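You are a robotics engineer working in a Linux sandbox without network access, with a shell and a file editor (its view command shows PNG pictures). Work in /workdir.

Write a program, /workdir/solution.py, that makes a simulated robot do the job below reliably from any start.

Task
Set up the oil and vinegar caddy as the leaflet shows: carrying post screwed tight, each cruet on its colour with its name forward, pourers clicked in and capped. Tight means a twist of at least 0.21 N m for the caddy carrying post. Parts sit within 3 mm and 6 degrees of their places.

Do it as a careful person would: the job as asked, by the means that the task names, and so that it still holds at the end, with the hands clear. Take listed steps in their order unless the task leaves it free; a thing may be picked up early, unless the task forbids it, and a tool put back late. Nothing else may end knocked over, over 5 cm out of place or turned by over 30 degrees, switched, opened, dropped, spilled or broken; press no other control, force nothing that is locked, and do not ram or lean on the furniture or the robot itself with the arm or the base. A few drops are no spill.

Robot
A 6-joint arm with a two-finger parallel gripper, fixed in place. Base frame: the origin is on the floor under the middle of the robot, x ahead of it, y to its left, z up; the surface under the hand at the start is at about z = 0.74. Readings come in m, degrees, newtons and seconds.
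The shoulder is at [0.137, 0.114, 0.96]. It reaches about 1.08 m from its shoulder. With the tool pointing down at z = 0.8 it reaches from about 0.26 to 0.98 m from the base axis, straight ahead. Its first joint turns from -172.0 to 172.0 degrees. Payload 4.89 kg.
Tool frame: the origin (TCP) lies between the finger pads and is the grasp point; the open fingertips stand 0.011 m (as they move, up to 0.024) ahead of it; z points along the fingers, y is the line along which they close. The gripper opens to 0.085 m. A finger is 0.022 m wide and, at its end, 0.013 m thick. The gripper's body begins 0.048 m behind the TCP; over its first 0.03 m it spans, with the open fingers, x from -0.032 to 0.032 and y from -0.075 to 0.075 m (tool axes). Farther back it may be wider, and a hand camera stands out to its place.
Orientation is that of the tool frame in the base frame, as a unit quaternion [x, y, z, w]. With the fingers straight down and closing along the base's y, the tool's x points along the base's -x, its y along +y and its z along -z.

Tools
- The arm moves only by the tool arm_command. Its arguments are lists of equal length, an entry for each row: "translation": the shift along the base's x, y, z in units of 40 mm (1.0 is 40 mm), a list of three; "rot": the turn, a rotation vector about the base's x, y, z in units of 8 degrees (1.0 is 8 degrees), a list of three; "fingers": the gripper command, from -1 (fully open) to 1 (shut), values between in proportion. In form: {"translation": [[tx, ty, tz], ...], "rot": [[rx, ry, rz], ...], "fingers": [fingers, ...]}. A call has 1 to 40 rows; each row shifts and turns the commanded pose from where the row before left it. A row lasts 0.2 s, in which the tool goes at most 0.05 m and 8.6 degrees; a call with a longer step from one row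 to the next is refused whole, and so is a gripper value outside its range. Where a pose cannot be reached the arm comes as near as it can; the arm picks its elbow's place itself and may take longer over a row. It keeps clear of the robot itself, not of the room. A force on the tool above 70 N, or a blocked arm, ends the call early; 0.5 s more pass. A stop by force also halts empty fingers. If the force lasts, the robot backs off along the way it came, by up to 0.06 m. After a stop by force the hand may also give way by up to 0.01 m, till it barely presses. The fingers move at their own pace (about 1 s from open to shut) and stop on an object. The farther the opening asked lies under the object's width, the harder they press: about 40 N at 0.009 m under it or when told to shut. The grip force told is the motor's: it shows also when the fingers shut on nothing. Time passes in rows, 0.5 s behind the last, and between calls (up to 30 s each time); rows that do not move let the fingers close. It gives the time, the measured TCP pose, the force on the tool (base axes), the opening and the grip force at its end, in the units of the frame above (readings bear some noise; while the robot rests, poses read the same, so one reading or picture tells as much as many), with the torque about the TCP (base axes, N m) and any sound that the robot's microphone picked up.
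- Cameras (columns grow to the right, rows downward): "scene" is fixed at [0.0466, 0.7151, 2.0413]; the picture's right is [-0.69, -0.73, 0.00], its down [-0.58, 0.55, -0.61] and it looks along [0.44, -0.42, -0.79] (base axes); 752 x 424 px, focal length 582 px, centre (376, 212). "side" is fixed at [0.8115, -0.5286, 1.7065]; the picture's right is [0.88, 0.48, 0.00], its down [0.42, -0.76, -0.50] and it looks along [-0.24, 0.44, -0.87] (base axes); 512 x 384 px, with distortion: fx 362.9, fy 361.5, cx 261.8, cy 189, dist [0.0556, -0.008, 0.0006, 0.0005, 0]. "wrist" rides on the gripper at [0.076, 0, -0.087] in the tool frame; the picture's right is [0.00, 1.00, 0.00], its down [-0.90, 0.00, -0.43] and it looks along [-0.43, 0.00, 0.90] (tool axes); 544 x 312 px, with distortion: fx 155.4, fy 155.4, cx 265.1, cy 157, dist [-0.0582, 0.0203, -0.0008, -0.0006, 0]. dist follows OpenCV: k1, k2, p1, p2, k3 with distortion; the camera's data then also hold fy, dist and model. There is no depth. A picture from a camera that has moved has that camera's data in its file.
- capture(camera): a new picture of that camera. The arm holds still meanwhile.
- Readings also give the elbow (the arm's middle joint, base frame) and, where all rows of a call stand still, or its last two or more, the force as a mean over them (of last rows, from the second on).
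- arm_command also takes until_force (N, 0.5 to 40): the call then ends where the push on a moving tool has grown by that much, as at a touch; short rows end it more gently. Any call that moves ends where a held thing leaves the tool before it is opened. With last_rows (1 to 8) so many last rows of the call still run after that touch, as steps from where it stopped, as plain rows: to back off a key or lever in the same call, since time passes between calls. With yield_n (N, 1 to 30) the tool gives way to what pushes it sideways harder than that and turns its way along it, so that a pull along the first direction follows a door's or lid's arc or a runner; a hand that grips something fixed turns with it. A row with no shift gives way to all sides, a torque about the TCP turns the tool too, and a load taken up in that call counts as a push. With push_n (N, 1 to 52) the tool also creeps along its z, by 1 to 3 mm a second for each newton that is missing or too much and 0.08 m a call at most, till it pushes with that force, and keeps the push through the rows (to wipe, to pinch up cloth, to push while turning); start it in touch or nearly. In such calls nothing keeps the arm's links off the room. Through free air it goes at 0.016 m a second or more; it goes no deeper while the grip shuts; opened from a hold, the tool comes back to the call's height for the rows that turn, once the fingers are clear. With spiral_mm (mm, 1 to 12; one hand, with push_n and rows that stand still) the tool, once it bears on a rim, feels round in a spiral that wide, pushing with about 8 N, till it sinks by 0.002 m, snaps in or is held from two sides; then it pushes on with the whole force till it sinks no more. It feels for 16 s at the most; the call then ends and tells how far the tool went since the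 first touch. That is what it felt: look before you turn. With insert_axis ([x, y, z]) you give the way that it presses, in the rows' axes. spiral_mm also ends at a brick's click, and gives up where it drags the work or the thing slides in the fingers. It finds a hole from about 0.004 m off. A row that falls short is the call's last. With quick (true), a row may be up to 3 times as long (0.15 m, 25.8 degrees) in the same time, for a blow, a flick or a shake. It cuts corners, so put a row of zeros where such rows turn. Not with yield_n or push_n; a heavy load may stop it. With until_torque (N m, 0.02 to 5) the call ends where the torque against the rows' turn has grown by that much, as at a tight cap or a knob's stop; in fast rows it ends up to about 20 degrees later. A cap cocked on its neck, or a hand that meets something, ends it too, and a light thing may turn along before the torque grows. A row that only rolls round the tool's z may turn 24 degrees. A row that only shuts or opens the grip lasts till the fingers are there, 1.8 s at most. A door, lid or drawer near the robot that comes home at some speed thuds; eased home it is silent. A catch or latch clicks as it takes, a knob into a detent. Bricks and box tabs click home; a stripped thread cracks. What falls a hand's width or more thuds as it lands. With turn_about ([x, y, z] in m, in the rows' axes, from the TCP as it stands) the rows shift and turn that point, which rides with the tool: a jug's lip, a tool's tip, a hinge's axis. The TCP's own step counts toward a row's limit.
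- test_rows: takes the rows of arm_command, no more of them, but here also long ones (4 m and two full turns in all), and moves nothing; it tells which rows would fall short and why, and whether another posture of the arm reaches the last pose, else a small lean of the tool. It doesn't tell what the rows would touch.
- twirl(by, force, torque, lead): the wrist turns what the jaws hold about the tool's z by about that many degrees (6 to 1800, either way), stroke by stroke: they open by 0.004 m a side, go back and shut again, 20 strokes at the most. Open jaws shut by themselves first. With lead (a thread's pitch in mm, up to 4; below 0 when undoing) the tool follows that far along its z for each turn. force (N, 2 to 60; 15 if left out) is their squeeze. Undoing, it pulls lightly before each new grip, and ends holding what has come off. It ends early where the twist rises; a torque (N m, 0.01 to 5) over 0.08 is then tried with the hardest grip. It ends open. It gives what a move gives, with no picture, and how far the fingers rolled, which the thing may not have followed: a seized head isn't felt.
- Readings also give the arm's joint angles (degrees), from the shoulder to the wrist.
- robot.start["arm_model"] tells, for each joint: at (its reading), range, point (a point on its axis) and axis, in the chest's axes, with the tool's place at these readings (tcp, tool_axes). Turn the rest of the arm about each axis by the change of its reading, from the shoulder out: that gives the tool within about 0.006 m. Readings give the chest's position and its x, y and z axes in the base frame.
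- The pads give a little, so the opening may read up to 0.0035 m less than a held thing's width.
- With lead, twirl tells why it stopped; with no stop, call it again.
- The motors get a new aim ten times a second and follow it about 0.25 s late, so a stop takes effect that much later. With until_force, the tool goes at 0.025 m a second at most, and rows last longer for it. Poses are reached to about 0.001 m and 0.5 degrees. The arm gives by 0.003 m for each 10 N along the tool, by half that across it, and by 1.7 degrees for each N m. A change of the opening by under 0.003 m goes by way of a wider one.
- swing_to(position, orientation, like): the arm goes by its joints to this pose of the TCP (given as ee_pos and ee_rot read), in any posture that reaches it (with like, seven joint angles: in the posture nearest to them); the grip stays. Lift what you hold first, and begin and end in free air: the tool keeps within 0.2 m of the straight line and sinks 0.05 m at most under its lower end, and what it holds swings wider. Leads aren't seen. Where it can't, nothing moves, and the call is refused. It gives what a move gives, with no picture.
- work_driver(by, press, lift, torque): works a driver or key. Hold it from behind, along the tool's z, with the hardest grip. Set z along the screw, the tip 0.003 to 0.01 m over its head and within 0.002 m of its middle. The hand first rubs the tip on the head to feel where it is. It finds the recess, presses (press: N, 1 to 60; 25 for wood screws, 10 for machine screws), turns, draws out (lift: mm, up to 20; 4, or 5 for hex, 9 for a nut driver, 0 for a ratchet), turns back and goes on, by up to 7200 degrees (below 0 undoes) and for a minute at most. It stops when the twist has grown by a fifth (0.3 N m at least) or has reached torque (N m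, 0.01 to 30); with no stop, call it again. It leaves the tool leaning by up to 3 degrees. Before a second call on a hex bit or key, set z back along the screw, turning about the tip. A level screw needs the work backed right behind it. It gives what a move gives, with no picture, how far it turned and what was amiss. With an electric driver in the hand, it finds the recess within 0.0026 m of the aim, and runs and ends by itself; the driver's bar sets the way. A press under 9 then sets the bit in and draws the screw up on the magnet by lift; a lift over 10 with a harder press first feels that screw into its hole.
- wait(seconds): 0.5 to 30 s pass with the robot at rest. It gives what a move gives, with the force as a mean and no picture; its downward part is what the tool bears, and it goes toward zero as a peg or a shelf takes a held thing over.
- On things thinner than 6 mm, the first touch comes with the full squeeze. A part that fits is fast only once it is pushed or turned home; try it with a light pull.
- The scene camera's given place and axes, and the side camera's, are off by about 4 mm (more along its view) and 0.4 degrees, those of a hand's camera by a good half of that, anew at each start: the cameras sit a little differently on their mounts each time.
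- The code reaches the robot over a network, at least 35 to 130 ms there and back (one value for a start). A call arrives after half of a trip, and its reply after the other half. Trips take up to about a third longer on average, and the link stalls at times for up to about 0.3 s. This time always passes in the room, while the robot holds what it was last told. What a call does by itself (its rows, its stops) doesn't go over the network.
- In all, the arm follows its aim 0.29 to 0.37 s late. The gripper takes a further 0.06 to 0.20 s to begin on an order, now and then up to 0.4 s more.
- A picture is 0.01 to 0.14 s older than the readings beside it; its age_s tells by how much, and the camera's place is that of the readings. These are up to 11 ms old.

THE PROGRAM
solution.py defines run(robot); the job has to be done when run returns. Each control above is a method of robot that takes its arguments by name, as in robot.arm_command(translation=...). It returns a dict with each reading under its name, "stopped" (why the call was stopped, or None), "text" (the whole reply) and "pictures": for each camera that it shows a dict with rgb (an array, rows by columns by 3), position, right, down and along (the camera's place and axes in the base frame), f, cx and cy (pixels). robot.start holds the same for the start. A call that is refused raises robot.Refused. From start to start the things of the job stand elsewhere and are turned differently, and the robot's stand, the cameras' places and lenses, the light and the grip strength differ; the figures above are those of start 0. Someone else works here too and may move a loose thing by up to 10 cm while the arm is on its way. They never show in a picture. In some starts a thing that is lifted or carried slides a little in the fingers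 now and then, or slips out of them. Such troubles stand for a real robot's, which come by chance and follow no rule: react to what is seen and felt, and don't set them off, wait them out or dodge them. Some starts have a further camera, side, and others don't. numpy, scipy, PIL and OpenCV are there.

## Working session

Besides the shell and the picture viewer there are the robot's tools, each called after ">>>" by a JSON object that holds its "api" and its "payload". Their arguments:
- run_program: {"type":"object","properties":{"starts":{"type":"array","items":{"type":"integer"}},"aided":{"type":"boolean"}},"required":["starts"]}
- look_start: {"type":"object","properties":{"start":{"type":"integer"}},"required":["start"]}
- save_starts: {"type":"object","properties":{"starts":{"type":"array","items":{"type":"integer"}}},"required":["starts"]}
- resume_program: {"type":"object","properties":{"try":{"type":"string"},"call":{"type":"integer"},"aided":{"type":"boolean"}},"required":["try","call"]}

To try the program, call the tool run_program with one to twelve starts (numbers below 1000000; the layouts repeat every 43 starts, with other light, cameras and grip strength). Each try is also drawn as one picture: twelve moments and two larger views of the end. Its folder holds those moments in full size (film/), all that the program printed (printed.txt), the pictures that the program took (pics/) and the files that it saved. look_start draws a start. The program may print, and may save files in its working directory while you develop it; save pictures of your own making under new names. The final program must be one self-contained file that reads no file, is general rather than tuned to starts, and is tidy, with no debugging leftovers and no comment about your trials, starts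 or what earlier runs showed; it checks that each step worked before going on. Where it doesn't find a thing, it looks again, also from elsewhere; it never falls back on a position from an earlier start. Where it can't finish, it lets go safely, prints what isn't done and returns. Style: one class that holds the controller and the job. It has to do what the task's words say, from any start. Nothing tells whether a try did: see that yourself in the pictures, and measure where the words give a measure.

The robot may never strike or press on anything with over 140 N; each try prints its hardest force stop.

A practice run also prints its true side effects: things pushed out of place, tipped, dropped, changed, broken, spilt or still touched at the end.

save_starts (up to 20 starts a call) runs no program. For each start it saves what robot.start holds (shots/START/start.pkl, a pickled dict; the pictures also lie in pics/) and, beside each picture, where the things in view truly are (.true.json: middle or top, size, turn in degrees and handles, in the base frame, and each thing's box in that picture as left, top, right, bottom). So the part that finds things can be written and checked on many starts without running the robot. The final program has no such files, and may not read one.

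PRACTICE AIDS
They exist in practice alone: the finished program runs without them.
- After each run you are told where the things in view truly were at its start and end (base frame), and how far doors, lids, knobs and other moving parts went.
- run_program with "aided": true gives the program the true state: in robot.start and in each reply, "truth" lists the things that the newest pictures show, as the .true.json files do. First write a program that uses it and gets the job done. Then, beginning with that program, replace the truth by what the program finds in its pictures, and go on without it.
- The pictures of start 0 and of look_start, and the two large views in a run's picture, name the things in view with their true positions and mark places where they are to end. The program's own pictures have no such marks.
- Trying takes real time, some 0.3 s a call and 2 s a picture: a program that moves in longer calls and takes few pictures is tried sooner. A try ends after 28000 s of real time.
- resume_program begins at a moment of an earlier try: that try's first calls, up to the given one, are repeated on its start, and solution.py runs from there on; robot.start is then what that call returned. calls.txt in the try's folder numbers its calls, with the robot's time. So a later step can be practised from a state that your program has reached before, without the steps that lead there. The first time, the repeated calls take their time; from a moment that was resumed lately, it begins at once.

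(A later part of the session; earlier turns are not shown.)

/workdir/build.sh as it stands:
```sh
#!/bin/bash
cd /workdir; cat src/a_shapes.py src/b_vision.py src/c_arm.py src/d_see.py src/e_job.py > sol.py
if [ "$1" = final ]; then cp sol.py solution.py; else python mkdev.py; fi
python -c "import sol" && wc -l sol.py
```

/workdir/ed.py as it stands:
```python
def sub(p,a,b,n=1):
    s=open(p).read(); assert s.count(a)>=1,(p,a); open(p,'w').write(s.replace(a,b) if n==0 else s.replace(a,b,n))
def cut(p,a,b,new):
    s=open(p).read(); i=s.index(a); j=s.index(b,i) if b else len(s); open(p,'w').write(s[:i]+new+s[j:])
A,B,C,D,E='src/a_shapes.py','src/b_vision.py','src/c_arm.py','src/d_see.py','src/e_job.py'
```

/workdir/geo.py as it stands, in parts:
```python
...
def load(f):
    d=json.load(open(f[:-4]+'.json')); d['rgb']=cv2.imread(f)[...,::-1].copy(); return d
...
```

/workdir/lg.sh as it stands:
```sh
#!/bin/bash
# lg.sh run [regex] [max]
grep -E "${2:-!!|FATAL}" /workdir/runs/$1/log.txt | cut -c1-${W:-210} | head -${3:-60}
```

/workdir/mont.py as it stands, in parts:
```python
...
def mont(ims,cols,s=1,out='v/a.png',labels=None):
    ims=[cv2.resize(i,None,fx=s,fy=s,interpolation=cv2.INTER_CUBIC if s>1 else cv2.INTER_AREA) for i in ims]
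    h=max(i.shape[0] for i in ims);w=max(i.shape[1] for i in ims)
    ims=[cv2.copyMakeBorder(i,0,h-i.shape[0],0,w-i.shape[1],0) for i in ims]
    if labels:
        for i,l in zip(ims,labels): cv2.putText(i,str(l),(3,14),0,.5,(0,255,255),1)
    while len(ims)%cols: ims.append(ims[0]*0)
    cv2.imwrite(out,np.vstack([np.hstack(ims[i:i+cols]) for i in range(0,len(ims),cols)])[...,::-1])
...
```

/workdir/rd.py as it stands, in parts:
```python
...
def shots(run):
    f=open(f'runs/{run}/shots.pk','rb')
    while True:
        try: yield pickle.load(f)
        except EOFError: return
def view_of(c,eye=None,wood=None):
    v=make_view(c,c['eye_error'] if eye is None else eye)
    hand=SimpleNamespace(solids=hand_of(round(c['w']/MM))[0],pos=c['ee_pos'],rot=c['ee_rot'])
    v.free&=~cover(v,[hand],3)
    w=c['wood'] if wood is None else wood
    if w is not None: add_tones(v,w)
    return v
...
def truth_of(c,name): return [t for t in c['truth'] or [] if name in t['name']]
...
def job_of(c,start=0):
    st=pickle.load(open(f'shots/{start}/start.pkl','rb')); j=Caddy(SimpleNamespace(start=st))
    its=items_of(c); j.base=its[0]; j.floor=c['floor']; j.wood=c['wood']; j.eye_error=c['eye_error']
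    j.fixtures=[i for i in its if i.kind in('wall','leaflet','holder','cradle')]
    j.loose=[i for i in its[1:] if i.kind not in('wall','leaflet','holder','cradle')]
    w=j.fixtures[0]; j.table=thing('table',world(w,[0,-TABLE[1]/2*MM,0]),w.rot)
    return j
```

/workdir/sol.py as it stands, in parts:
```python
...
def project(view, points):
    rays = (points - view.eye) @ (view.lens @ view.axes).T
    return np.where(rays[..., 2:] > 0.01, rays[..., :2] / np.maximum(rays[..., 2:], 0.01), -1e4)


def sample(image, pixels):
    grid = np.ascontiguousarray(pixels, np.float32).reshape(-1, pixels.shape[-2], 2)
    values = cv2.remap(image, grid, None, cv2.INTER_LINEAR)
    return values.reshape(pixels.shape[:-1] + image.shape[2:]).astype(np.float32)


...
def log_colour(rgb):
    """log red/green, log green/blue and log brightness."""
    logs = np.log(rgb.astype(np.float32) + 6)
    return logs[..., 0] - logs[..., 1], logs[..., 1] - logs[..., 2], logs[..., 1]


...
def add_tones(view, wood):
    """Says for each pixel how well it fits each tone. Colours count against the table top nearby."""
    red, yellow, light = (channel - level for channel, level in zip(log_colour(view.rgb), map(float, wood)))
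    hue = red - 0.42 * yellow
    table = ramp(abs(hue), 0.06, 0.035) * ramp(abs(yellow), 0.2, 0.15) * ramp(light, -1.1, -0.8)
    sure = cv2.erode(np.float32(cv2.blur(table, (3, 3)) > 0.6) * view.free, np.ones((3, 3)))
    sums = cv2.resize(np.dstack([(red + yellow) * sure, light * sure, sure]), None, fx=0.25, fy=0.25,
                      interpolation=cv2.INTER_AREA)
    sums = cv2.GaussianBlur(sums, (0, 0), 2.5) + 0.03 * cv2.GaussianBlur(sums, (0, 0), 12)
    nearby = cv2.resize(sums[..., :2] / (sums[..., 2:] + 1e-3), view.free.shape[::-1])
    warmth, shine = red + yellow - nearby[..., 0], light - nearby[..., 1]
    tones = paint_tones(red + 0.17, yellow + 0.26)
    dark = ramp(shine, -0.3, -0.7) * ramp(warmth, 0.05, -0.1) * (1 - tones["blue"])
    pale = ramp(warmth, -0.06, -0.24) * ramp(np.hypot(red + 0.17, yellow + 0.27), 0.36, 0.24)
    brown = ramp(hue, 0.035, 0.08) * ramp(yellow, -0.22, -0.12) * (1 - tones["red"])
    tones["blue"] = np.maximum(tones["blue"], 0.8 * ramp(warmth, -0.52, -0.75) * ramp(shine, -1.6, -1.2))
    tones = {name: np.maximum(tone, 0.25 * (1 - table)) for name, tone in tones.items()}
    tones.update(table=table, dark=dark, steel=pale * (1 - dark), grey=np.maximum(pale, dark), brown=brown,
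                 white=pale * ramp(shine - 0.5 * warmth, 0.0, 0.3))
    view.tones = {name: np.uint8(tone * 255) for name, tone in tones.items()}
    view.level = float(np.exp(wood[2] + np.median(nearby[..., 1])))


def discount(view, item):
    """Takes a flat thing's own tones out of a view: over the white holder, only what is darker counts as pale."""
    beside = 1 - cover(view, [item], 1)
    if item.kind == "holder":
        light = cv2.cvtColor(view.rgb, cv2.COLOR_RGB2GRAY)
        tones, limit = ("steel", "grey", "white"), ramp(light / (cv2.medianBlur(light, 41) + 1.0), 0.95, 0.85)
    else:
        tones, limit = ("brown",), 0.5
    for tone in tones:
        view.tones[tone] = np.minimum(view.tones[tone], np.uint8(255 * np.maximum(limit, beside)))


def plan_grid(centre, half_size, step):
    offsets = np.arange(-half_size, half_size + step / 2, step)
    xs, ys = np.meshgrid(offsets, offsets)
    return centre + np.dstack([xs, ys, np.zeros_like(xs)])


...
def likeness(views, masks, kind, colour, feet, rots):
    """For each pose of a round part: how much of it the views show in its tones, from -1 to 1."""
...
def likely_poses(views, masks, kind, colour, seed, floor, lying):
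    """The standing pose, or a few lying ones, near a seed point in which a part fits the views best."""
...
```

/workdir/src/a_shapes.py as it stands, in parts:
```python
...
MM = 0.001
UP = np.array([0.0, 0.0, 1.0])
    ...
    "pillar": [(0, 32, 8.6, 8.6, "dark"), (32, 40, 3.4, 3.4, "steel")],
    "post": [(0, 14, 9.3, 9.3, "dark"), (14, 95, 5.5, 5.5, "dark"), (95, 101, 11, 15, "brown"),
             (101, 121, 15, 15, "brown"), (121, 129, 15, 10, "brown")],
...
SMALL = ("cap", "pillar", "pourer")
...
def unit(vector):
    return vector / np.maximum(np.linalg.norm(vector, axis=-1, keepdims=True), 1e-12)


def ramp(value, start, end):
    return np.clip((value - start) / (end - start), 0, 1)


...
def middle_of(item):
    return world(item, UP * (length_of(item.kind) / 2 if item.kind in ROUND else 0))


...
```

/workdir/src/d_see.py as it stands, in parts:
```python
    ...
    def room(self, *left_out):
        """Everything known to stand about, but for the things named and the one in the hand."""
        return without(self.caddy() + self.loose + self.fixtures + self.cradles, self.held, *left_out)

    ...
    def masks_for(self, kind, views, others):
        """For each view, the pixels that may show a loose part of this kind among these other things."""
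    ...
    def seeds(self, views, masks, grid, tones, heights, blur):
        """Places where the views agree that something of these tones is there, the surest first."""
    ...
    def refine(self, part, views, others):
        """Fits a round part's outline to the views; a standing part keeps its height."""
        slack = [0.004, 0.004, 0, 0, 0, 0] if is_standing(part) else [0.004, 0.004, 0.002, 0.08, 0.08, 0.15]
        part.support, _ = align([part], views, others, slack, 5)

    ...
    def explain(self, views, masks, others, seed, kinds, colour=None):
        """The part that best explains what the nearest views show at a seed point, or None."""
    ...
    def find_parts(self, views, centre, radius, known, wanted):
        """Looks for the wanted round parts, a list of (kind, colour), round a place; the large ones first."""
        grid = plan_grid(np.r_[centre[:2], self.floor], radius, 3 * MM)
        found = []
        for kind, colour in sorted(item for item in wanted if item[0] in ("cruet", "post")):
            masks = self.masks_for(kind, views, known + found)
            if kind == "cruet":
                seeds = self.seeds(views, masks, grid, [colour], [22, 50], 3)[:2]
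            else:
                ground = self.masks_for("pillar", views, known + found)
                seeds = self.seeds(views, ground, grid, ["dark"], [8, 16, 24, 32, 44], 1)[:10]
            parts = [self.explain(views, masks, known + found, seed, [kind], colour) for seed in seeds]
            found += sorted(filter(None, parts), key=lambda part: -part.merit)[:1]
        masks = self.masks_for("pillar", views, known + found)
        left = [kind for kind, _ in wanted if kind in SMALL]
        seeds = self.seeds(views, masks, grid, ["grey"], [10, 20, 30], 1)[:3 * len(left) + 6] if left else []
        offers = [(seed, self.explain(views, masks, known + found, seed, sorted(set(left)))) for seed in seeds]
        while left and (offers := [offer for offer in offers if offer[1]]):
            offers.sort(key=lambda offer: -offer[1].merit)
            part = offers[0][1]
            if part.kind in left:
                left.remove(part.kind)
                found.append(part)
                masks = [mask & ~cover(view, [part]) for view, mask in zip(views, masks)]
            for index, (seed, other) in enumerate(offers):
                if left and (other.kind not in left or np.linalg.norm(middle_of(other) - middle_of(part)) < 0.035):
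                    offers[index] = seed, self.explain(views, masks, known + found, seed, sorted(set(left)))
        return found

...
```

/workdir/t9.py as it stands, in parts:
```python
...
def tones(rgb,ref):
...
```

View /workdir/runs/032_start50/film.png

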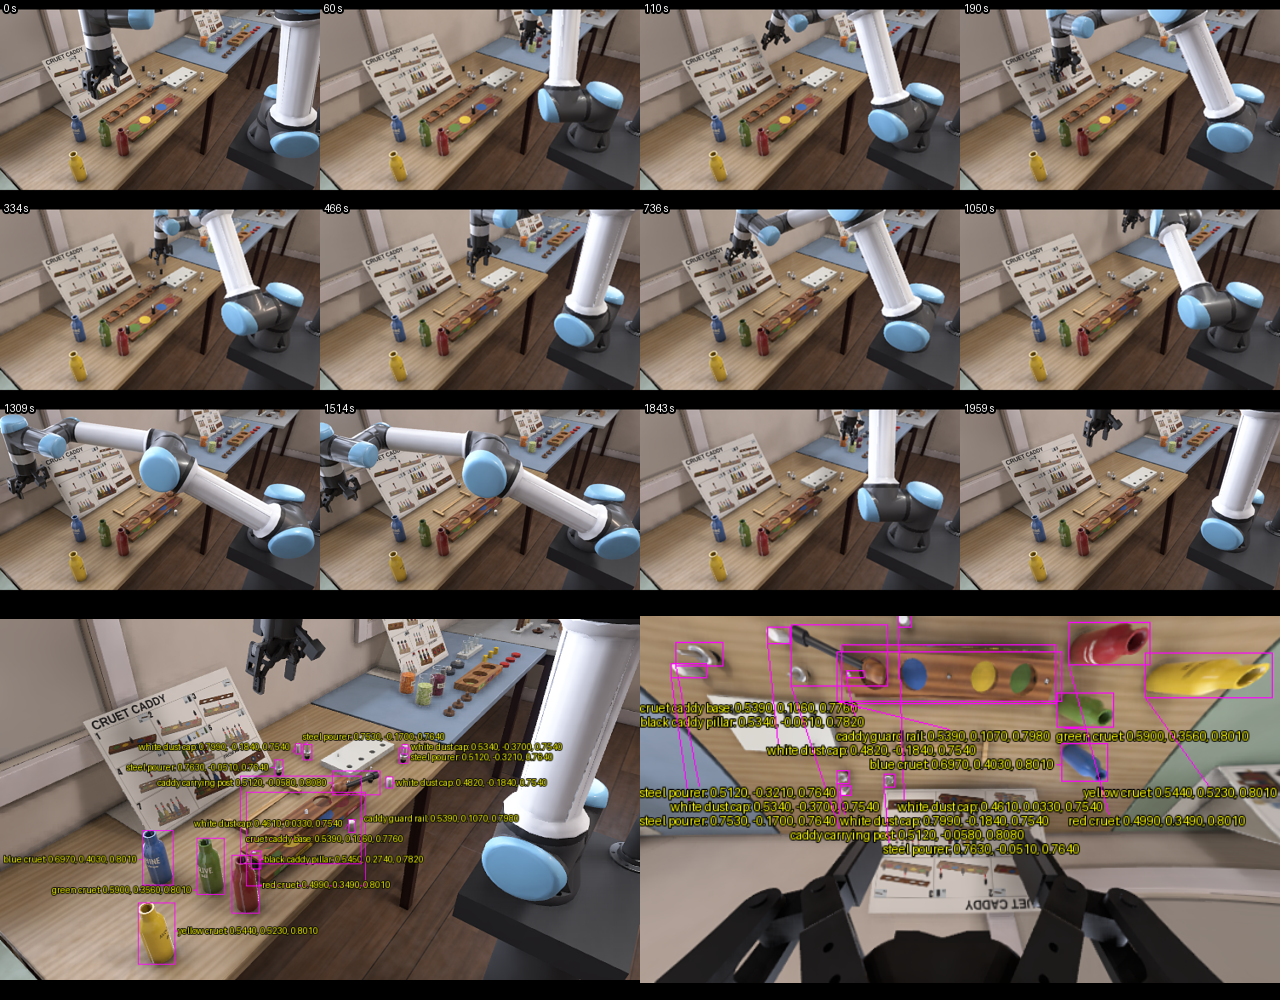

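```bash
cd /workdir && ls shots | tr '\n' ' '; python - <<'EOF'
import json,glob,numpy as np
for s in range(32):
    fs=glob.glob(f'shots/{s}/**/*.true.json',recursive=True)
    if not fs: print(s,'none'); continue
    T={}
    for f in fs:
        d=json.load(open(f)); d=d if isinstance(d,list) else d.get('things',d)
        for t in d: 
            if 'post' in t['name'] or 'rail' in t['name'] or 'base' in t['name']: T[t['name'].split()[-1]]=t
    p=T.get('post')
    print(s,p and (np.round(p['centre'],3).tolist(),p.get('tilt'),p['yaw']), 'rail',T['rail']['centre'] if 'rail' in T else None)
EOF
cat t55.py; cat mont.py
```

```text
0 1 10 11 12 13 14 15 16 17 18 19 2 20 21 22 23 24 25 26 27 28 29 3 30 31 4 5 6 7 8 9 0 ([0.774, -0.234, 0.804], 0, 161.0) rail [0.734, 0.207, 0.757]
1 ([0.695, -0.153, 0.804], 0, 138.0) rail [0.836, 0.09, 0.757]
2 ([0.556, -0.433, 0.767], 90, 66.0) rail [0.556, -0.436, 0.757]
3 ([0.766, -0.459, 0.804], 0, 57.0) rail [0.757, 0.01, 0.757]
4 ([0.749, -0.438, 0.753], 87, -95.0) rail [0.662, 0.07, 0.757]
5 ([0.746, 0.144, 0.763], 98, -157.0) rail [0.803, 0.182, 0.757]
6 ([0.575, -0.056, 0.804], 0, 175.0) rail [0.794, 0.056, 0.757]
7 ([0.66, -0.076, 0.768], 95, 156.0) rail [0.683, 0.09, 0.757]
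8 ([0.598, -0.217, 0.804], 0, 176.0) rail [0.868, 0.121, 0.757]
9 ([0.82, 0.14, 0.772], 83, 92.0) rail [0.886, 0.09, 0.757]
10 ([0.797, -0.056, 0.804], 0, -133.0) rail [0.736, 0.09, 0.757]
11 ([0.49, -0.321, 0.804], 0, 111.0) rail [0.714, 0.116, 0.757]
12 ([0.813, -0.071, 0.804], 0, -76.0) rail [0.703, 0.15, 0.757]
13 ([0.667, 0.027, 0.804], 0, -91.0) rail [0.733, 0.171, 0.757]
14 ([0.521, -0.362, 0.804], 0, 140.0) rail [0.741, 0.017, 0.757]
15 ([0.795, 0.017, 0.804], 0, 164.0) rail [0.79, 0.14, 0.757]
16 ([0.923, -0.243, 0.804], 0, -117.0) rail [0.886, 0.14, 0.757]
17 ([0.722, -0.301, 0.804], 0, 155.0) rail [0.659, 0.226, 0.757]
18 ([0.622, -0.087, 0.753], 87, -83.0) rail [0.704, 0.103, 0.757]
19 ([0.75, -0.069, 0.765], 102, 45.0) rail [0.725, 0.023, 0.757]
20 ([0.503, -0.252, 0.804], 0, 148.0) rail [0.676, -0.022, 0.757]
21 ([0.497, -0.292, 0.804], 0, -12.0) rail [0.736, 0.079, 0.757]
22 ([0.91, -0.244, 0.804], 0, -28.0) rail [0.818, 0.029, 0.757]
23 ([0.734, 0.011, 0.767], 90, -87.0) rail [0.734, -0.002, 0.757]
24 ([0.46, -0.203, 0.804], 0, -131.0) rail [0.699, 0.243, 0.757]
25 ([0.797, -0.347, 0.804], 0, 176.0) rail [0.751, 0.156, 0.757]
26 ([0.619, 0.087, 0.772], 83, -91.0) rail [0.686, 0.14, 0.757]
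27 ([0.562, -0.29, 0.804], 0, -86.0) rail [0.71, 0.111, 0.757]
28 ([0.71, -0.258, 0.804], 0, 27.0) rail [0.689, 0.086, 0.757]
29 ([0.653, 0.091, 0.753], 87, -177.0) rail [0.747, -0.008, 0.757]
30 ([0.702, -0.142, 0.804], 0, 102.0) rail [0.833, 0.173, 0.757]
31 ([0.799, -0.116, 0.804], 0, -60.0) rail [0.836, 0.09, 0.757]
# replay the surveys of runs; compare with truth
from rd import *
import sys,time
def surveys(run):
    cur=[]
    for c in shots(run):
        if 'survey' in c['who'] and 'look' in c['who']: cur.append(c)
        elif cur:
            yield cur[:21],c; cur=[]
for run in sys.argv[2:]:
  for n,(S,nxt) in enumerate(surveys(run)):
    if n>=int(sys.argv[1]): break
    V=[view_of(c) for c in S]; j=job_of(nxt); its=j.loose
    j.mounted=[i for i in its if covers(j.base,i.pos) and i.pos[2]>j.floor+.015]
    for i in j.mounted: i.at=min([0,*DISCS.values(),*PINS],key=lambda a:abs(a-local(j.base,i.pos)[0]*1e3))
    j.loose=[i for i in without(its,*j.mounted) if i.kind=='rail']; t0=time.time()
    F=j.find_parts(V,j.table.pos,.6,j.room(),j.wanted()); T=nxt['truth'] or S[-1]['truth']
    print(run,n,len(F),'of',len(j.wanted()),f'{time.time()-t0:.0f}s',' '.join(f"{p.colour or p.kind} {p.likeness:.2f}/{p.support:.2f}{'' if is_standing(p) else 'L'}" for p in F))
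import sys,cv2,numpy as np
def mont(ims,cols,s=1,out='v/a.png',labels=None):
    ims=[cv2.resize(i,None,fx=s,fy=s,interpolation=cv2.INTER_CUBIC if s>1 else cv2.INTER_AREA) for i in ims]
    h=max(i.shape[0] for i in ims);w=max(i.shape[1] for i in ims)
    ims=[cv2.copyMakeBorder(i,0,h-i.shape[0],0,w-i.shape[1],0) for i in ims]
    if labels:
        for i,l in zip(ims,labels): cv2.putText(i,str(l),(3,14),0,.5,(0,255,255),1)
    while len(ims)%cols: ims.append(ims[0]*0)
    cv2.imwrite(out,np.vstack([np.hstack(ims[i:i+cols]) for i in range(0,len(ims),cols)])[...,::-1])
if __name__=='__main__':
    cols=int(sys.argv[1]);s=float(sys.argv[2]);box=sys.argv[3]
    ims=[cv2.imread(f)[...,::-1].copy() for f in sys.argv[4:]]
    if box!='-':
        x0,y0,x1,y1=map(int,box.split(','));ims=[i[y0:y1,x0:x1] for i in ims]
    mont(ims,cols,s,labels=[f.split('/')[-1][:-4] for f in sys.argv[4:]])
```

```bash
cd /workdir && for r in 031_start7 031_start9 031_start26; do echo $r; W=200 ./lg.sh $r 'post|survey' 6; done; ls -la runs/032_start50/shots.pk runs/032_start52/shots.pk; ls runs | grep -E 'start(2|5|7|9|19|23|26|4|18|29)$' | tr '\n' ' '
cat > t60.py <<'EOF'
# post finding in a survey: run first_shot
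from rd import *
from mont import mont
import sys,itertools
run,n0=sys.argv[1],int(sys.argv[2])
S=list(itertools.islice(shots(run),n0,n0+60))
nxt=next(c for c in S if 'survey' not in c['who']); S=S[:21]
V=[view_of(c) for c in S]; j=job_of(nxt)
t=[t for c in S for t in truth_of(c,'post')][0]; print(t['centre'],t['tilt'],t['yaw']); mid=np.array(t['centre'])
known=[i for i in j.room() if i.kind not in SMALL+('post',) or i.pos[2]>j.floor+.015]
print([i.kind for i in known])
masks=j.masks_for('post',V,known); ground=j.masks_for('pillar',V,known)
grid=plan_grid(np.r_[j.table.pos[:2],j.floor],.6,3*MM)
sd=j.seeds(V,ground,grid,['dark'],[8,16,24,32,44],1); print(len(sd),[(k,s*1e3) for k,s in enumerate(sd) if np.linalg.norm(s-mid)<.08])
for s in [s for s in sd if np.linalg.norm(s-mid)<.08]:
    showing=[(v,m) for v,m in zip(V,masks) if sample(v.free,project(v,s[None]))[0]>.5]
    showing.sort(key=lambda p:np.linalg.norm(p[0].eye-s)); vs,ms=zip(*showing[:6])
    for p in likely_poses(vs,ms,'post',None,s,j.floor,True):
        L=p.likeness; j.refine(p,vs,known); print('  ',(middle_of(p)-mid)*1e3,p.rot[:,2],round(L,2),round(p.support,2),likeness(vs,ms,'post',None,p.pos[None],p.rot[None]))
showing=[(v,m) for v,m in zip(V,masks) if sample(v.free,project(v,mid[None]))[0]>.5]
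showing.sort(key=lambda p:np.linalg.norm(p[0].eye-mid))
ims=[]
for v,m in showing[:6]:
    x,y=np.int32(project(v,mid[None])[0])
    def cr(i): return cv2.copyMakeBorder(i,55,55,55,55,0)[y:y+110,x:x+110]
    ims+= [np.vstack([cr(v.rgb),cr(np.dstack([v.tones['brown'],v.tones['dark'],m*120]))])]
mont(ims,6,2,out=sys.argv[3] if len(sys.argv)>3 else 'v/a.png')
EOF
python t60.py 032_start50 9 v/a.png; python t60.py 032_start52 9 v/b.png
```

```text
031_start7
[108|51] survey 15 loose, fixtures ['wall', 'leaflet', 'holder'] cpu 67
[280|113] survey 13 loose, fixtures ['wall', 'leaflet', 'holder'] cpu 140
031_start9
[107|51] survey 15 loose, fixtures ['wall', 'leaflet', 'holder'] cpu 66
[236|92] survey 14 loose, fixtures ['wall', 'leaflet', 'holder'] cpu 102
    post@[879.2 142.1 752.9] t87 L0.66 S0.91 err[-0.8  1.1 -0.1] t87
[242|95] inspect post@[879. 142. 753.] t88 L0.63 S0.93 err[-1.  1. -0.] t87
[250|96] pick post gap 2 tilt 0 w 29.6 F 21.0 inhand [110.4   0.   15.3]
[258|96] put_down post [757.6 500.6 753.3]
031_start26
[65|30] survey 16 loose, fixtures ['wall', 'leaflet', 'holder'] cpu 36
    post@[618.9  86.9 771.8] t83 L0.23 S0.79 err[-0.1 -0.1 -0.2] t83
[71|33] inspect post@[619.   86.5 772.1] t84 L0.22 S0.76 err[-0.  -0.5  0.1] t83
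[79|34] pick post gap 4 tilt 0 w 29.1 F 44.3 inhand [-110.8    0.    23.8]
[87|34] put_down post [ 872.3 -151.5  752.8]
[87|34] stand_aside post True
-rw-r--r-- 1 agent agent 192882987 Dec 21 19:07 runs/032_start50/shots.pk
-rw-r--r-- 1 agent agent 218165285 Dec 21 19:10 runs/032_start52/shots.pk
004_start4 006_start2 006_start5 006_start9 017_start4 018_start2 018_start4 019_start2 020_start23 020_start26 020_start29 020_start5 021_start29 021_start5 021_start7 021_start9 022_start18 022_start2 022_start23 022_start4 022_start5 023_start18 023_start19 024_start18 024_start2 026_start18 026_start2 029_start26 029_start5 031_start26 031_start29 031_start7 031_start9 [0.66, -0.076, 0.768] 95 156.0
['base', 'rail', 'cruet', 'cruet', 'cruet', 'cruet', 'wall', 'leaflet', 'holder', 'cradle']
6 [(2, array([ 636.26, -123.68,  772.01])), (3, array([666.26, -60.68, 764.01]))]
   [1.33 0.04 0.08] [ 0.39  0.92 -0.08] 0.11 0.8 [0.12]
   [ 1.4   0.19 -0.02] [ 0.39  0.92 -0.08] 0.09 0.79 [0.12]
   [ 1.41  0.2  -0.08] [ 0.39  0.92 -0.08] 0.08 0.79 [0.12]
   [1.33 0.07 0.11] [ 0.39  0.92 -0.07] 0.1 0.8 [0.12]
[0.82, 0.14, 0.772] 83 92.0
['base', 'rail', 'cruet', 'cruet', 'cruet', 'cruet', 'wall', 'leaflet', 'holder', 'cradle']
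8 [(2, array([880.72, 144.92, 763.77])), (3, array([802.72, 141.92, 771.77])), (4, array([820.72, 141.92, 771.77]))]
```

View /workdir/v/a.png

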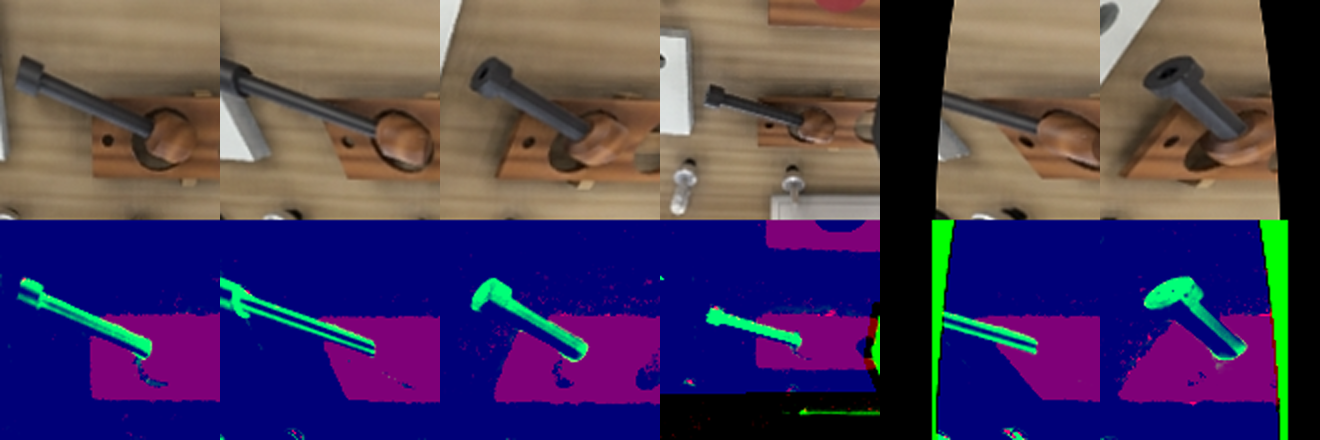

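View /workdir/v/b.png

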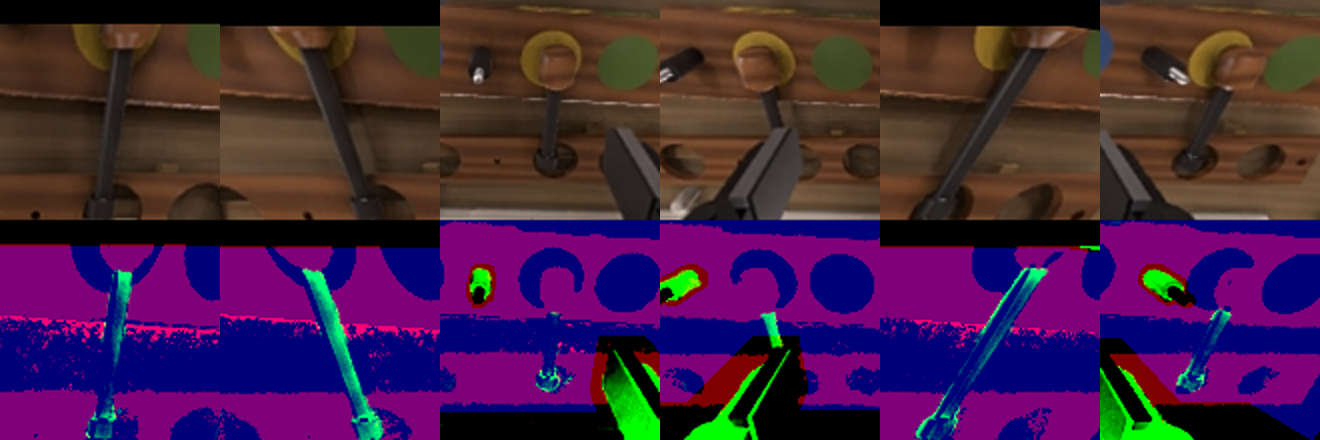

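```bash
cd /workdir && ls -la runs/*/shots.pk | awk '{print $9, int($5/1e6)}' | sed 's/runs.//; s/.shots.pk//' | tr '\n' ';'; df -h . | tail -1
cat > t61.py <<'EOF'
# colour stats of the post's shaft / pillars in first surveys
from rd import *
import sys,itertools,glob,os
def parts(view,wood):
    red, yellow, light = (channel - level for channel, level in zip(log_colour(view.rgb), map(float, wood)))
    hue = red - 0.42 * yellow
    table = ramp(abs(hue), 0.06, 0.035) * ramp(abs(yellow), 0.2, 0.15) * ramp(light, -1.1, -0.8)
    sure = cv2.erode(np.float32(cv2.blur(table, (3, 3)) > 0.6) * view.free, np.ones((3, 3)))
    sums = cv2.resize(np.dstack([(red + yellow) * sure, light * sure, sure]), None, fx=0.25, fy=0.25,interpolation=cv2.INTER_AREA)
    sums = cv2.GaussianBlur(sums, (0, 0), 2.5) + 0.03 * cv2.GaussianBlur(sums, (0, 0), 12)
    nearby = cv2.resize(sums[..., :2] / (sums[..., 2:] + 1e-3), view.free.shape[::-1])
    return np.dstack([red + yellow - nearby[..., 0], light - nearby[..., 1],hue,red,yellow,view.tones['dark']/255,view.tones['grey']/255]).astype(np.float32)
def true_post(t):
    ax=np.array(t['axis']) if 'axis' in t else None
    return ax
for run in sys.argv[1:]:
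    S=list(itertools.islice(shots(run),9,30))
    t=[t for c in S for t in truth_of(c,'post')][0]; mid=np.array(t['centre'])
    if t['tilt']<5: continue
    # axis by search
    V=[view_of(c) for c in S]
    V=sorted([v for v in V if sample(v.free,project(v,mid[None]))[0]>.5],key=lambda v:np.linalg.norm(v.eye-mid))[:6]
    best=max(((sum(sample(v.tones['grey'],project(v,mid+np.outer(np.linspace(-.06,.025,20),ax))).sum()+sample(v.tones['brown'],project(v,mid+np.outer(np.linspace(.035,.06,8),ax))).sum() for v in V),tuple(ax)) for y in range(0,360,2) for ax in [Rotation.from_euler('yz',[t['tilt'],y],degrees=True).as_matrix()[:,2]]))
    ax=np.array(best[1]); side=unit(np.cross(ax,UP))
    P=(mid+np.outer(np.linspace(-.045,.025,20),ax))[:,None]+np.outer([-.003,-.0015,0,.0015,.003],side)
    vals=np.concatenate([sample(parts(v,S[0]['wood']),project(v,P))[sample(v.free,project(v,P))>.5] for v in V])
    print(run,t['tilt'],'wood',S[0]['wood'],'warmth',np.percentile(vals[:,0],[10,50,90]),'shine',np.percentile(vals[:,1],[10,50,90]),'dark',vals[:,5].mean().round(2),'grey',vals[:,6].mean().round(2))
EOF
python t61.py $(ls runs/*/shots.pk | cut -d/ -f2 | grep -E '^0(2[0-9]|3)') 2>&1 | tail -30
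```

```text
017_start4 31;028_start20 194;028_start24 233;029_start26 67;029_start27 64;029_start28 61;029_start3 64;029_start5 42;031_start25 64;031_start26 39;031_start27 54;031_start29 82;031_start3 37;031_start31 74;031_start7 61;031_start9 91;032_start50 192;032_start52 218;/dev/vda        252G  4.3G   77G   6% /
029_start26 83 wood [0.22 0.31 4.65] warmth [-0.46 -0.34 -0.23] shine [-0.97 -0.63 -0.35] dark 0.68 grey 0.97
029_start5 98 wood [0.23 0.3  4.98] warmth [-0.45 -0.42 -0.28] shine [-0.77 -0.49 -0.15] dark 0.48 grey 0.97
031_start26 83 wood [0.22 0.31 4.64] warmth [-0.45 -0.34 -0.22] shine [-0.97 -0.64 -0.33] dark 0.67 grey 0.96
031_start29 87 wood [0.15 0.27 5.06] warmth [-0.45 -0.37 -0.28] shine [-1.2  -0.83 -0.4 ] dark 0.82 grey 1.0
031_start7 95 wood [0.16 0.23 4.56] warmth [-0.44 -0.4  -0.26] shine [-0.67 -0.48 -0.22] dark 0.44 grey 0.97
031_start9 83 wood [0.22 0.3  5.01] warmth [-0.45 -0.41 -0.23] shine [-0.78 -0.54 -0.41] dark 0.61 grey 0.95
032_start50 95 wood [0.14 0.25 4.92] warmth [-0.49 -0.37 -0.13] shine [-0.88 -0.52 -0.13] dark 0.46 grey 0.92
032_start52 83 wood [0.27 0.33 4.58] warmth [-0.48 -0.42 -0.3 ] shine [-0.59 -0.31 -0.05] dark 0.22 grey 0.96
```

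```bash
cd /workdir && python - <<'EOF'
from ed import *
sub(A,'''"post": [(0, 14, 9.3, 9.3, "dark"), (14, 95, 5.5, 5.5, "dark"),''','''"post": [(0, 14, 9.3, 9.3, "iron"), (14, 95, 5.5, 5.5, "iron"),''')
sub(B,'''                 white=pale * ramp(shine - 0.5 * warmth, 0.0, 0.3))''','''                 iron=np.maximum(dark, pale * ramp(shine, 0.15, -0.1)), white=pale * ramp(shine - 0.5 * warmth, 0, 0.3))''')
sub(B,'''        tones, limit = ("steel", "grey", "white"), ramp(light / (cv2.medianBlur(light, 41) + 1.0), 0.95, 0.85)''','''        tones, limit = ("steel", "grey", "iron", "white"), ramp(light / (cv2.medianBlur(light, 41) + 1.0), 0.95, 0.85)''')
sub(D,'''seeds = self.seeds(views, ground, grid, ["dark"], [8, 16, 24, 32, 44], 1)[:10]''','''seeds = self.seeds(views, ground, grid, ["iron"], [8, 16, 24, 32, 44, 56, 68], 1)[:16]''')
EOF
./build.sh; sed -i "s/\['dark'\],\[8,16,24,32,44\]/['iron'],[8,16,24,32,44,56,68]/; s/v.tones\['dark'\]/v.tones['iron']/" t60.py; python t60.py 032_start50 9 v/a.png; python t60.py 032_start52 9 v/b.png; python t60.py 032_start50 73 v/c.png; python t60.py 032_start52 122 v/d.png
```

```text
1843 sol.py
[0.66, -0.076, 0.768] 95 156.0
['base', 'rail', 'cruet', 'cruet', 'cruet', 'cruet', 'wall', 'leaflet', 'holder', 'cradle']
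23 [(0, array([ 639.26, -129.68,  772.01]))]
   [1.19 0.08 0.76] [ 0.39  0.92 -0.07] 0.28 0.8 [0.43]
   [-1.7  -7.03  0.52] [ 0.39  0.92 -0.09] 0.28 0.56 [0.37]
   [1.22 0.08 0.51] [ 0.39  0.92 -0.08] 0.41 0.81 [0.43]
   [ -5.3  -16.81   2.77] [0.41 0.9  0.11] 0.14 0.39 [0.23]
[0.82, 0.14, 0.772] 83 92.0
['base', 'rail', 'cruet', 'cruet', 'cruet', 'cruet', 'wall', 'leaflet', 'holder', 'cradle']
22 [(0, array([880.72, 138.92, 763.77])), (1, array([829.72, 141.92, 771.77]))]
   [28.14  1.78 -3.35] [ 0.99  0.01 -0.12] 0.11 0.54 [0.19]
   [0.75 1.42 0.07] [-0.99 -0.    0.12] 0.3 0.75 [0.36]
   [35.13  1.09 -5.26] [ 0.98 -0.03 -0.17] 0.23 0.48 [0.23]
   [0.75 1.42 0.07] [-0.99 -0.    0.12] 0.3 0.76 [0.36]
   [29.42  1.29 -3.39] [ 0.99 -0.02 -0.11] 0.11 0.52 [0.21]
   [13.74  2.12 -1.46] [ 0.99  0.03 -0.13] 0.11 0.56 [0.14]
   [0.74 1.42 0.09] [-0.99 -0.    0.12] 0.26 0.76 [0.36]
[0.512, -0.058, 0.808] 94 154.0
['base', 'pillar', 'pillar', 'rail', 'cruet', 'cruet', 'cruet', 'cruet', 'wall', 'leaflet', 'holder', 'cradle']
24 [(0, array([ 489.29, -108.88,  808.01])), (1, array([513.29, -54.88, 808.01])), (2, array([507.29, -69.88, 808.01])), (3, array([501.29, -84.88, 808.01]))]
   [ 0.49 -0.37  0.36] [ 0.42  0.9  -0.06] 0.34 0.87 [0.42]
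   [-60.79 -47.14   4.33] [-0.95 -0.32 -0.  ] 0.14 0.11 [0.18]
   [-1.69 -5.29  0.95] [ 0.42  0.9  -0.05] 0.21 0.6 [0.39]
   [-61.67 -47.95   3.7 ] [-0.94 -0.33  0.08] 0.13 0.13 [0.18]
   [ 0.47 -0.4   0.4 ] [ 0.42  0.9  -0.06] 0.35 0.87 [0.42]
   [ 0.48 -0.38  0.37] [ 0.42  0.9  -0.06] 0.32 0.87 [0.42]
   [ 6.39 12.63 -0.54] [ 0.42  0.91 -0.06] 0.2 0.53 [0.3]
   [ 0.62 -0.14  0.22] [-0.41 -0.91  0.05] 0.07 0.42 [0.1]
   [ 0.49 -0.36  0.35] [ 0.42  0.9  -0.06] 0.35 0.87 [0.42]
   [ 0.48 -0.38  0.37] [ 0.42  0.9  -0.06] 0.35 0.87 [0.42]
   [ 0.05 -0.21  3.98] [0.41 0.91 0.02] 0.28 0.53 [0.39]
   [-3.   -8.69  0.84] [-0.33 -0.94  0.08] 0.06 0.34 [0.07]
   [ 0.49 -0.36  0.36] [ 0.42  0.9  -0.06] 0.36 0.86 [0.42]
   [ 0.48 -0.39  0.31] [ 0.42  0.9  -0.06] 0.29 0.88 [0.42]
   [-2.14 -6.52 -0.14] [-0.33 -0.94  0.08] 0.07 0.37 [0.09]
   [-49.78 -26.71  25.11] [-0.89 -0.25  0.37] 0.18 0.12 [0.22]
[0.853, 0.136, 0.803] 173 77.0
['base', 'pillar', 'pillar', 'rail', 'cruet', 'cruet', 'cruet', 'cruet', 'wall', 'leaflet', 'holder', 'cradle']
18 [(0, array([853.59, 135.71, 807.77]))]
   [-35.9  -13.17 -44.08] [ 0.87  0.48 -0.16] 0.17 0.3 [0.11]
   [-31.53 -18.14 -49.55] [ 0.8   0.59 -0.06] 0.15 0.29 [0.11]
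   [  9.57 -40.81 -46.93] [-0.07  1.   -0.  ] 0.2 0.35 [0.19]
   [-38.99  21.29 -44.3 ] [ 0.92 -0.37 -0.11] 0.14 0.25 [0.14]
```

```bash
cd /workdir && cat > t62.py <<'EOF'
# replay the post search in surveys; print all candidates' merits
from rd import *
import sys,time
def surveys(run):
    cur=[]
    for c in shots(run):
        if 'survey' in c['who'] and 'look' in c['who']: cur.append(c)
        elif cur:
            yield cur[:21],c; cur=[]
for run in sys.argv[2:]:
  for n,(S,nxt) in enumerate(surveys(run)):
    if n>=int(sys.argv[1]): break
    V=[view_of(c) for c in S]; j=job_of(nxt); its=j.loose
    t=[t for c in S for t in truth_of(c,'post')][-1]; mid=np.array(t['centre'])
    known=[i for i in j.room() if i.kind not in SMALL+('post',) or (i.kind=='pillar' and i.pos[2]>j.floor+.015)]
    t0=time.time(); masks=j.masks_for('post',V,known); ground=j.masks_for('pillar',V,known)
    grid=plan_grid(np.r_[j.table.pos[:2],j.floor],.6,3*MM)
    sd=j.seeds(V,ground,grid,['iron'],[8,16,24,32,44,56,68],1)[:16]
    P=[(k,j.explain(V,masks,known,s,['post'])) for k,s in enumerate(sd)]
    print(run,n,t['tilt'],f'{time.time()-t0:.0f}s',' '.join(f"#{k}:{p.likeness:.2f}/{p.support:.2f}e{np.linalg.norm(middle_of(p)-mid)*1e3:.0f}" for k,p in P if p),flush=True)
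EOF
R=$(ls runs/*/shots.pk | cut -d/ -f2 | grep -E '^0(2[0-9]|3)'); (python t62.py 1 $(echo $R | cut -d' ' -f1-8) > /tmp/a.txt & python t62.py 1 $(echo $R | cut -d' ' -f9-) > /tmp/b.txt; wait); cat /tmp/a.txt /tmp/b.txt
```

```text
028_start20 0 0 3s #1:0.68/0.89e1
028_start24 0 0 4s #10:0.73/0.96e1
029_start26 0 83 4s #0:0.45/0.79e0 #1:0.45/0.79e1 #13:0.44/0.80e1
029_start27 0 0 4s #0:0.79/0.92e1
029_start28 0 0 3s #0:0.81/0.88e1
029_start3 0 0 5s #0:0.84/0.91e0
029_start5 0 98 4s #0:0.88/0.78e1 #1:0.88/0.81e1
031_start25 0 0 4s #0:0.85/0.93e2
031_start26 0 83 5s #0:0.44/0.80e0 #1:0.45/0.79e0 #2:0.44/0.80e0
031_start27 0 0 3s #0:0.79/0.95e1
031_start29 0 87 5s #0:0.83/0.66e2 #2:0.86/0.61e2 #11:0.60/0.55e11 #14:0.64/0.61e6 #15:0.58/0.46e17
031_start3 0 0 4s #0:0.84/0.91e1
031_start31 0 0 4s #0:0.66/0.82e1
031_start7 0 95 5s #0:0.35/0.76e1 #3:0.33/0.71e2 #4:0.35/0.75e1
031_start9 0 83 5s #0:0.35/0.88e1 #1:0.36/0.89e1
032_start50 0 95 3s #0:0.43/0.81e1
032_start52 0 83 4s #0:0.36/0.75e2 #1:0.36/0.76e2
```

```bash
cd /workdir && python - <<'EOF'
from ed import *
sub(D,'''[8, 16, 24, 32, 44, 56, 68], 1)[:16]''','''[8, 16, 24, 32, 44, 56, 68], 1)[:30]''')
EOF
./build.sh; awk 'length>120' sol.py; rm runs/032_start5*/shots.pk runs/028*/shots.pk
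```

```text
1843 sol.py
```

>>> {"api": "run_program", "payload": {"starts": [50,52], "aided": true}}

```text
start 50: the program ran to its end; ended at 1642 s after 674 calls; force stops 0; side effects: none; picture: runs/033_start50/film.png
truly, at the start (base frame, m): cruet caddy base middle [0.539, 0.106, 0.776], turned -92.0 degrees; black caddy pillar middle [0.87, -0.215, 0.76], turned 45.0 degrees; black caddy pillar middle [0.756, -0.25, 0.76], turned 130.0 degrees; caddy guard rail middle [0.683, 0.09, 0.757], turned -91.0 degrees; green cruet middle [0.59, 0.356, 0.801], turned -162.0 degrees; white dust cap middle [0.482, -0.184, 0.754], turned -107.0 degrees; yellow cruet middle [0.544, 0.523, 0.801], turned -52.0 degrees; white dust cap middle [0.461, 0.033, 0.754], turned -45.0 degrees; blue cruet middle [0.697, 0.403, 0.801], turned -148.0 degrees; white dust cap middle [0.534, -0.37, 0.754], turned -124.0 degrees; red cruet middle [0.499, 0.349, 0.801], turned 33.0 degrees; white dust cap middle [0.799, -0.184, 0.754], turned 82.0 degrees; caddy carrying post middle [0.66, -0.076, 0.768], turned 156.0 degrees; steel pourer middle [0.512, -0.321, 0.764], turned 101.0 degrees; steel pourer middle [0.753, -0.17, 0.764], turned -148.0 degrees; steel pourer middle [0.763, -0.051, 0.764], turned 167.0 degrees
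truly, at the end (base frame, m): cruet caddy base middle [0.539, 0.106, 0.776], turned -92.0 degrees; black caddy pillar middle [0.544, 0.274, 0.782], turned 113.0 degrees; black caddy pillar middle [0.533, -0.061, 0.782], turned 108.0 degrees; caddy guard rail middle [0.538, 0.107, 0.798], turned -92.0 degrees; green cruet middle [0.542, 0.233, 0.823], turned -92.0 degrees; white dust cap middle [0.542, 0.232, 0.91], turned -88.0 degrees; yellow cruet middle [0.54, 0.166, 0.823], turned -93.0 degrees; white dust cap middle [0.534, -0.021, 0.91], turned -47.0 degrees; blue cruet middle [0.536, 0.046, 0.823], turned -92.0 degrees; white dust cap middle [0.536, 0.046, 0.91], turned -126.0 degrees; red cruet middle [0.534, -0.021, 0.823], turned -93.0 degrees; white dust cap middle [0.54, 0.165, 0.91], turned 90.0 degrees; caddy carrying post middle [0.539, 0.106, 0.866], turned 152.0 degrees; steel pourer middle [0.542, 0.233, 0.894], turned 159.0 degrees; steel pourer middle [0.534, -0.021, 0.894], turned -140.0 degrees; steel pourer middle [0.536, 0.046, 0.894], turned 135.0 degrees
The caddy is set up.

start 52: the program ran to its end; ended at 1909 s after 780 calls; force stops 0; side effects: none; picture: runs/033_start52/film.png
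truly, at the start (base frame, m): cruet caddy base middle [0.77, 0.077, 0.776], turned -93.0 degrees; black caddy pillar middle [0.692, -0.156, 0.76], turned 151.0 degrees; black caddy pillar middle [0.654, -0.054, 0.76], turned -79.0 degrees; caddy guard rail middle [0.886, 0.09, 0.757], turned -90.0 degrees; green cruet middle [0.986, 0.365, 0.801], turned 111.0 degrees; white dust cap middle [0.706, -0.209, 0.754], turned -68.0 degrees; yellow cruet middle [0.772, 0.388, 0.801], turned -24.0 degrees; white dust cap middle [0.709, -0.332, 0.754], turned 17.0 degrees; blue cruet middle [0.649, 0.123, 0.801], turned -18.0 degrees; white dust cap middle [0.944, 0.011, 0.754], turned -78.0 degrees; red cruet middle [0.667, 0.304, 0.801], turned 157.0 degrees; white dust cap middle [0.914, -0.393, 0.754], turned 83.0 degrees; caddy carrying post middle [0.82, 0.14, 0.772], turned 92.0 degrees; steel pourer middle [0.93, -0.215, 0.764], turned 36.0 degrees; steel pourer middle [0.776, -0.43, 0.764], turned 119.0 degrees; steel pourer middle [0.927, -0.272, 0.764], turned -120.0 degrees
truly, at the end (base frame, m): cruet caddy base middle [0.77, 0.077, 0.776], turned -93.0 degrees; black caddy pillar middle [0.76, -0.09, 0.782], turned 138.0 degrees; black caddy pillar middle [0.779, 0.245, 0.782], turned -57.0 degrees; caddy guard rail middle [0.77, 0.077, 0.798], turned -93.0 degrees; green cruet middle [0.777, 0.205, 0.823], turned -92.0 degrees; white dust cap middle [0.778, 0.204, 0.91], turned -62.0 degrees; yellow cruet middle [0.772, 0.138, 0.823], turned -96.0 degrees; white dust cap middle [0.772, 0.138, 0.91], turned 25.0 degrees; blue cruet middle [0.765, 0.018, 0.823], turned -91.0 degrees; white dust cap middle [0.765, 0.018, 0.91], turned -108.0 degrees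; red cruet middle [0.762, -0.049, 0.823], turned -95.0 degrees; white dust cap middle [0.762, -0.049, 0.91], turned -20.0 degrees; caddy carrying post middle [0.77, 0.077, 0.866], turned 159.0 degrees; steel pourer middle [0.765, 0.018, 0.894], turned 73.0 degrees; steel pourer middle [0.777, 0.205, 0.894], turned 126.0 degrees; steel pourer middle [0.772, 0.138, 0.894], turned -125.0 degrees
the red cap: the cap isn't where it was.
The caddy is set up.
```

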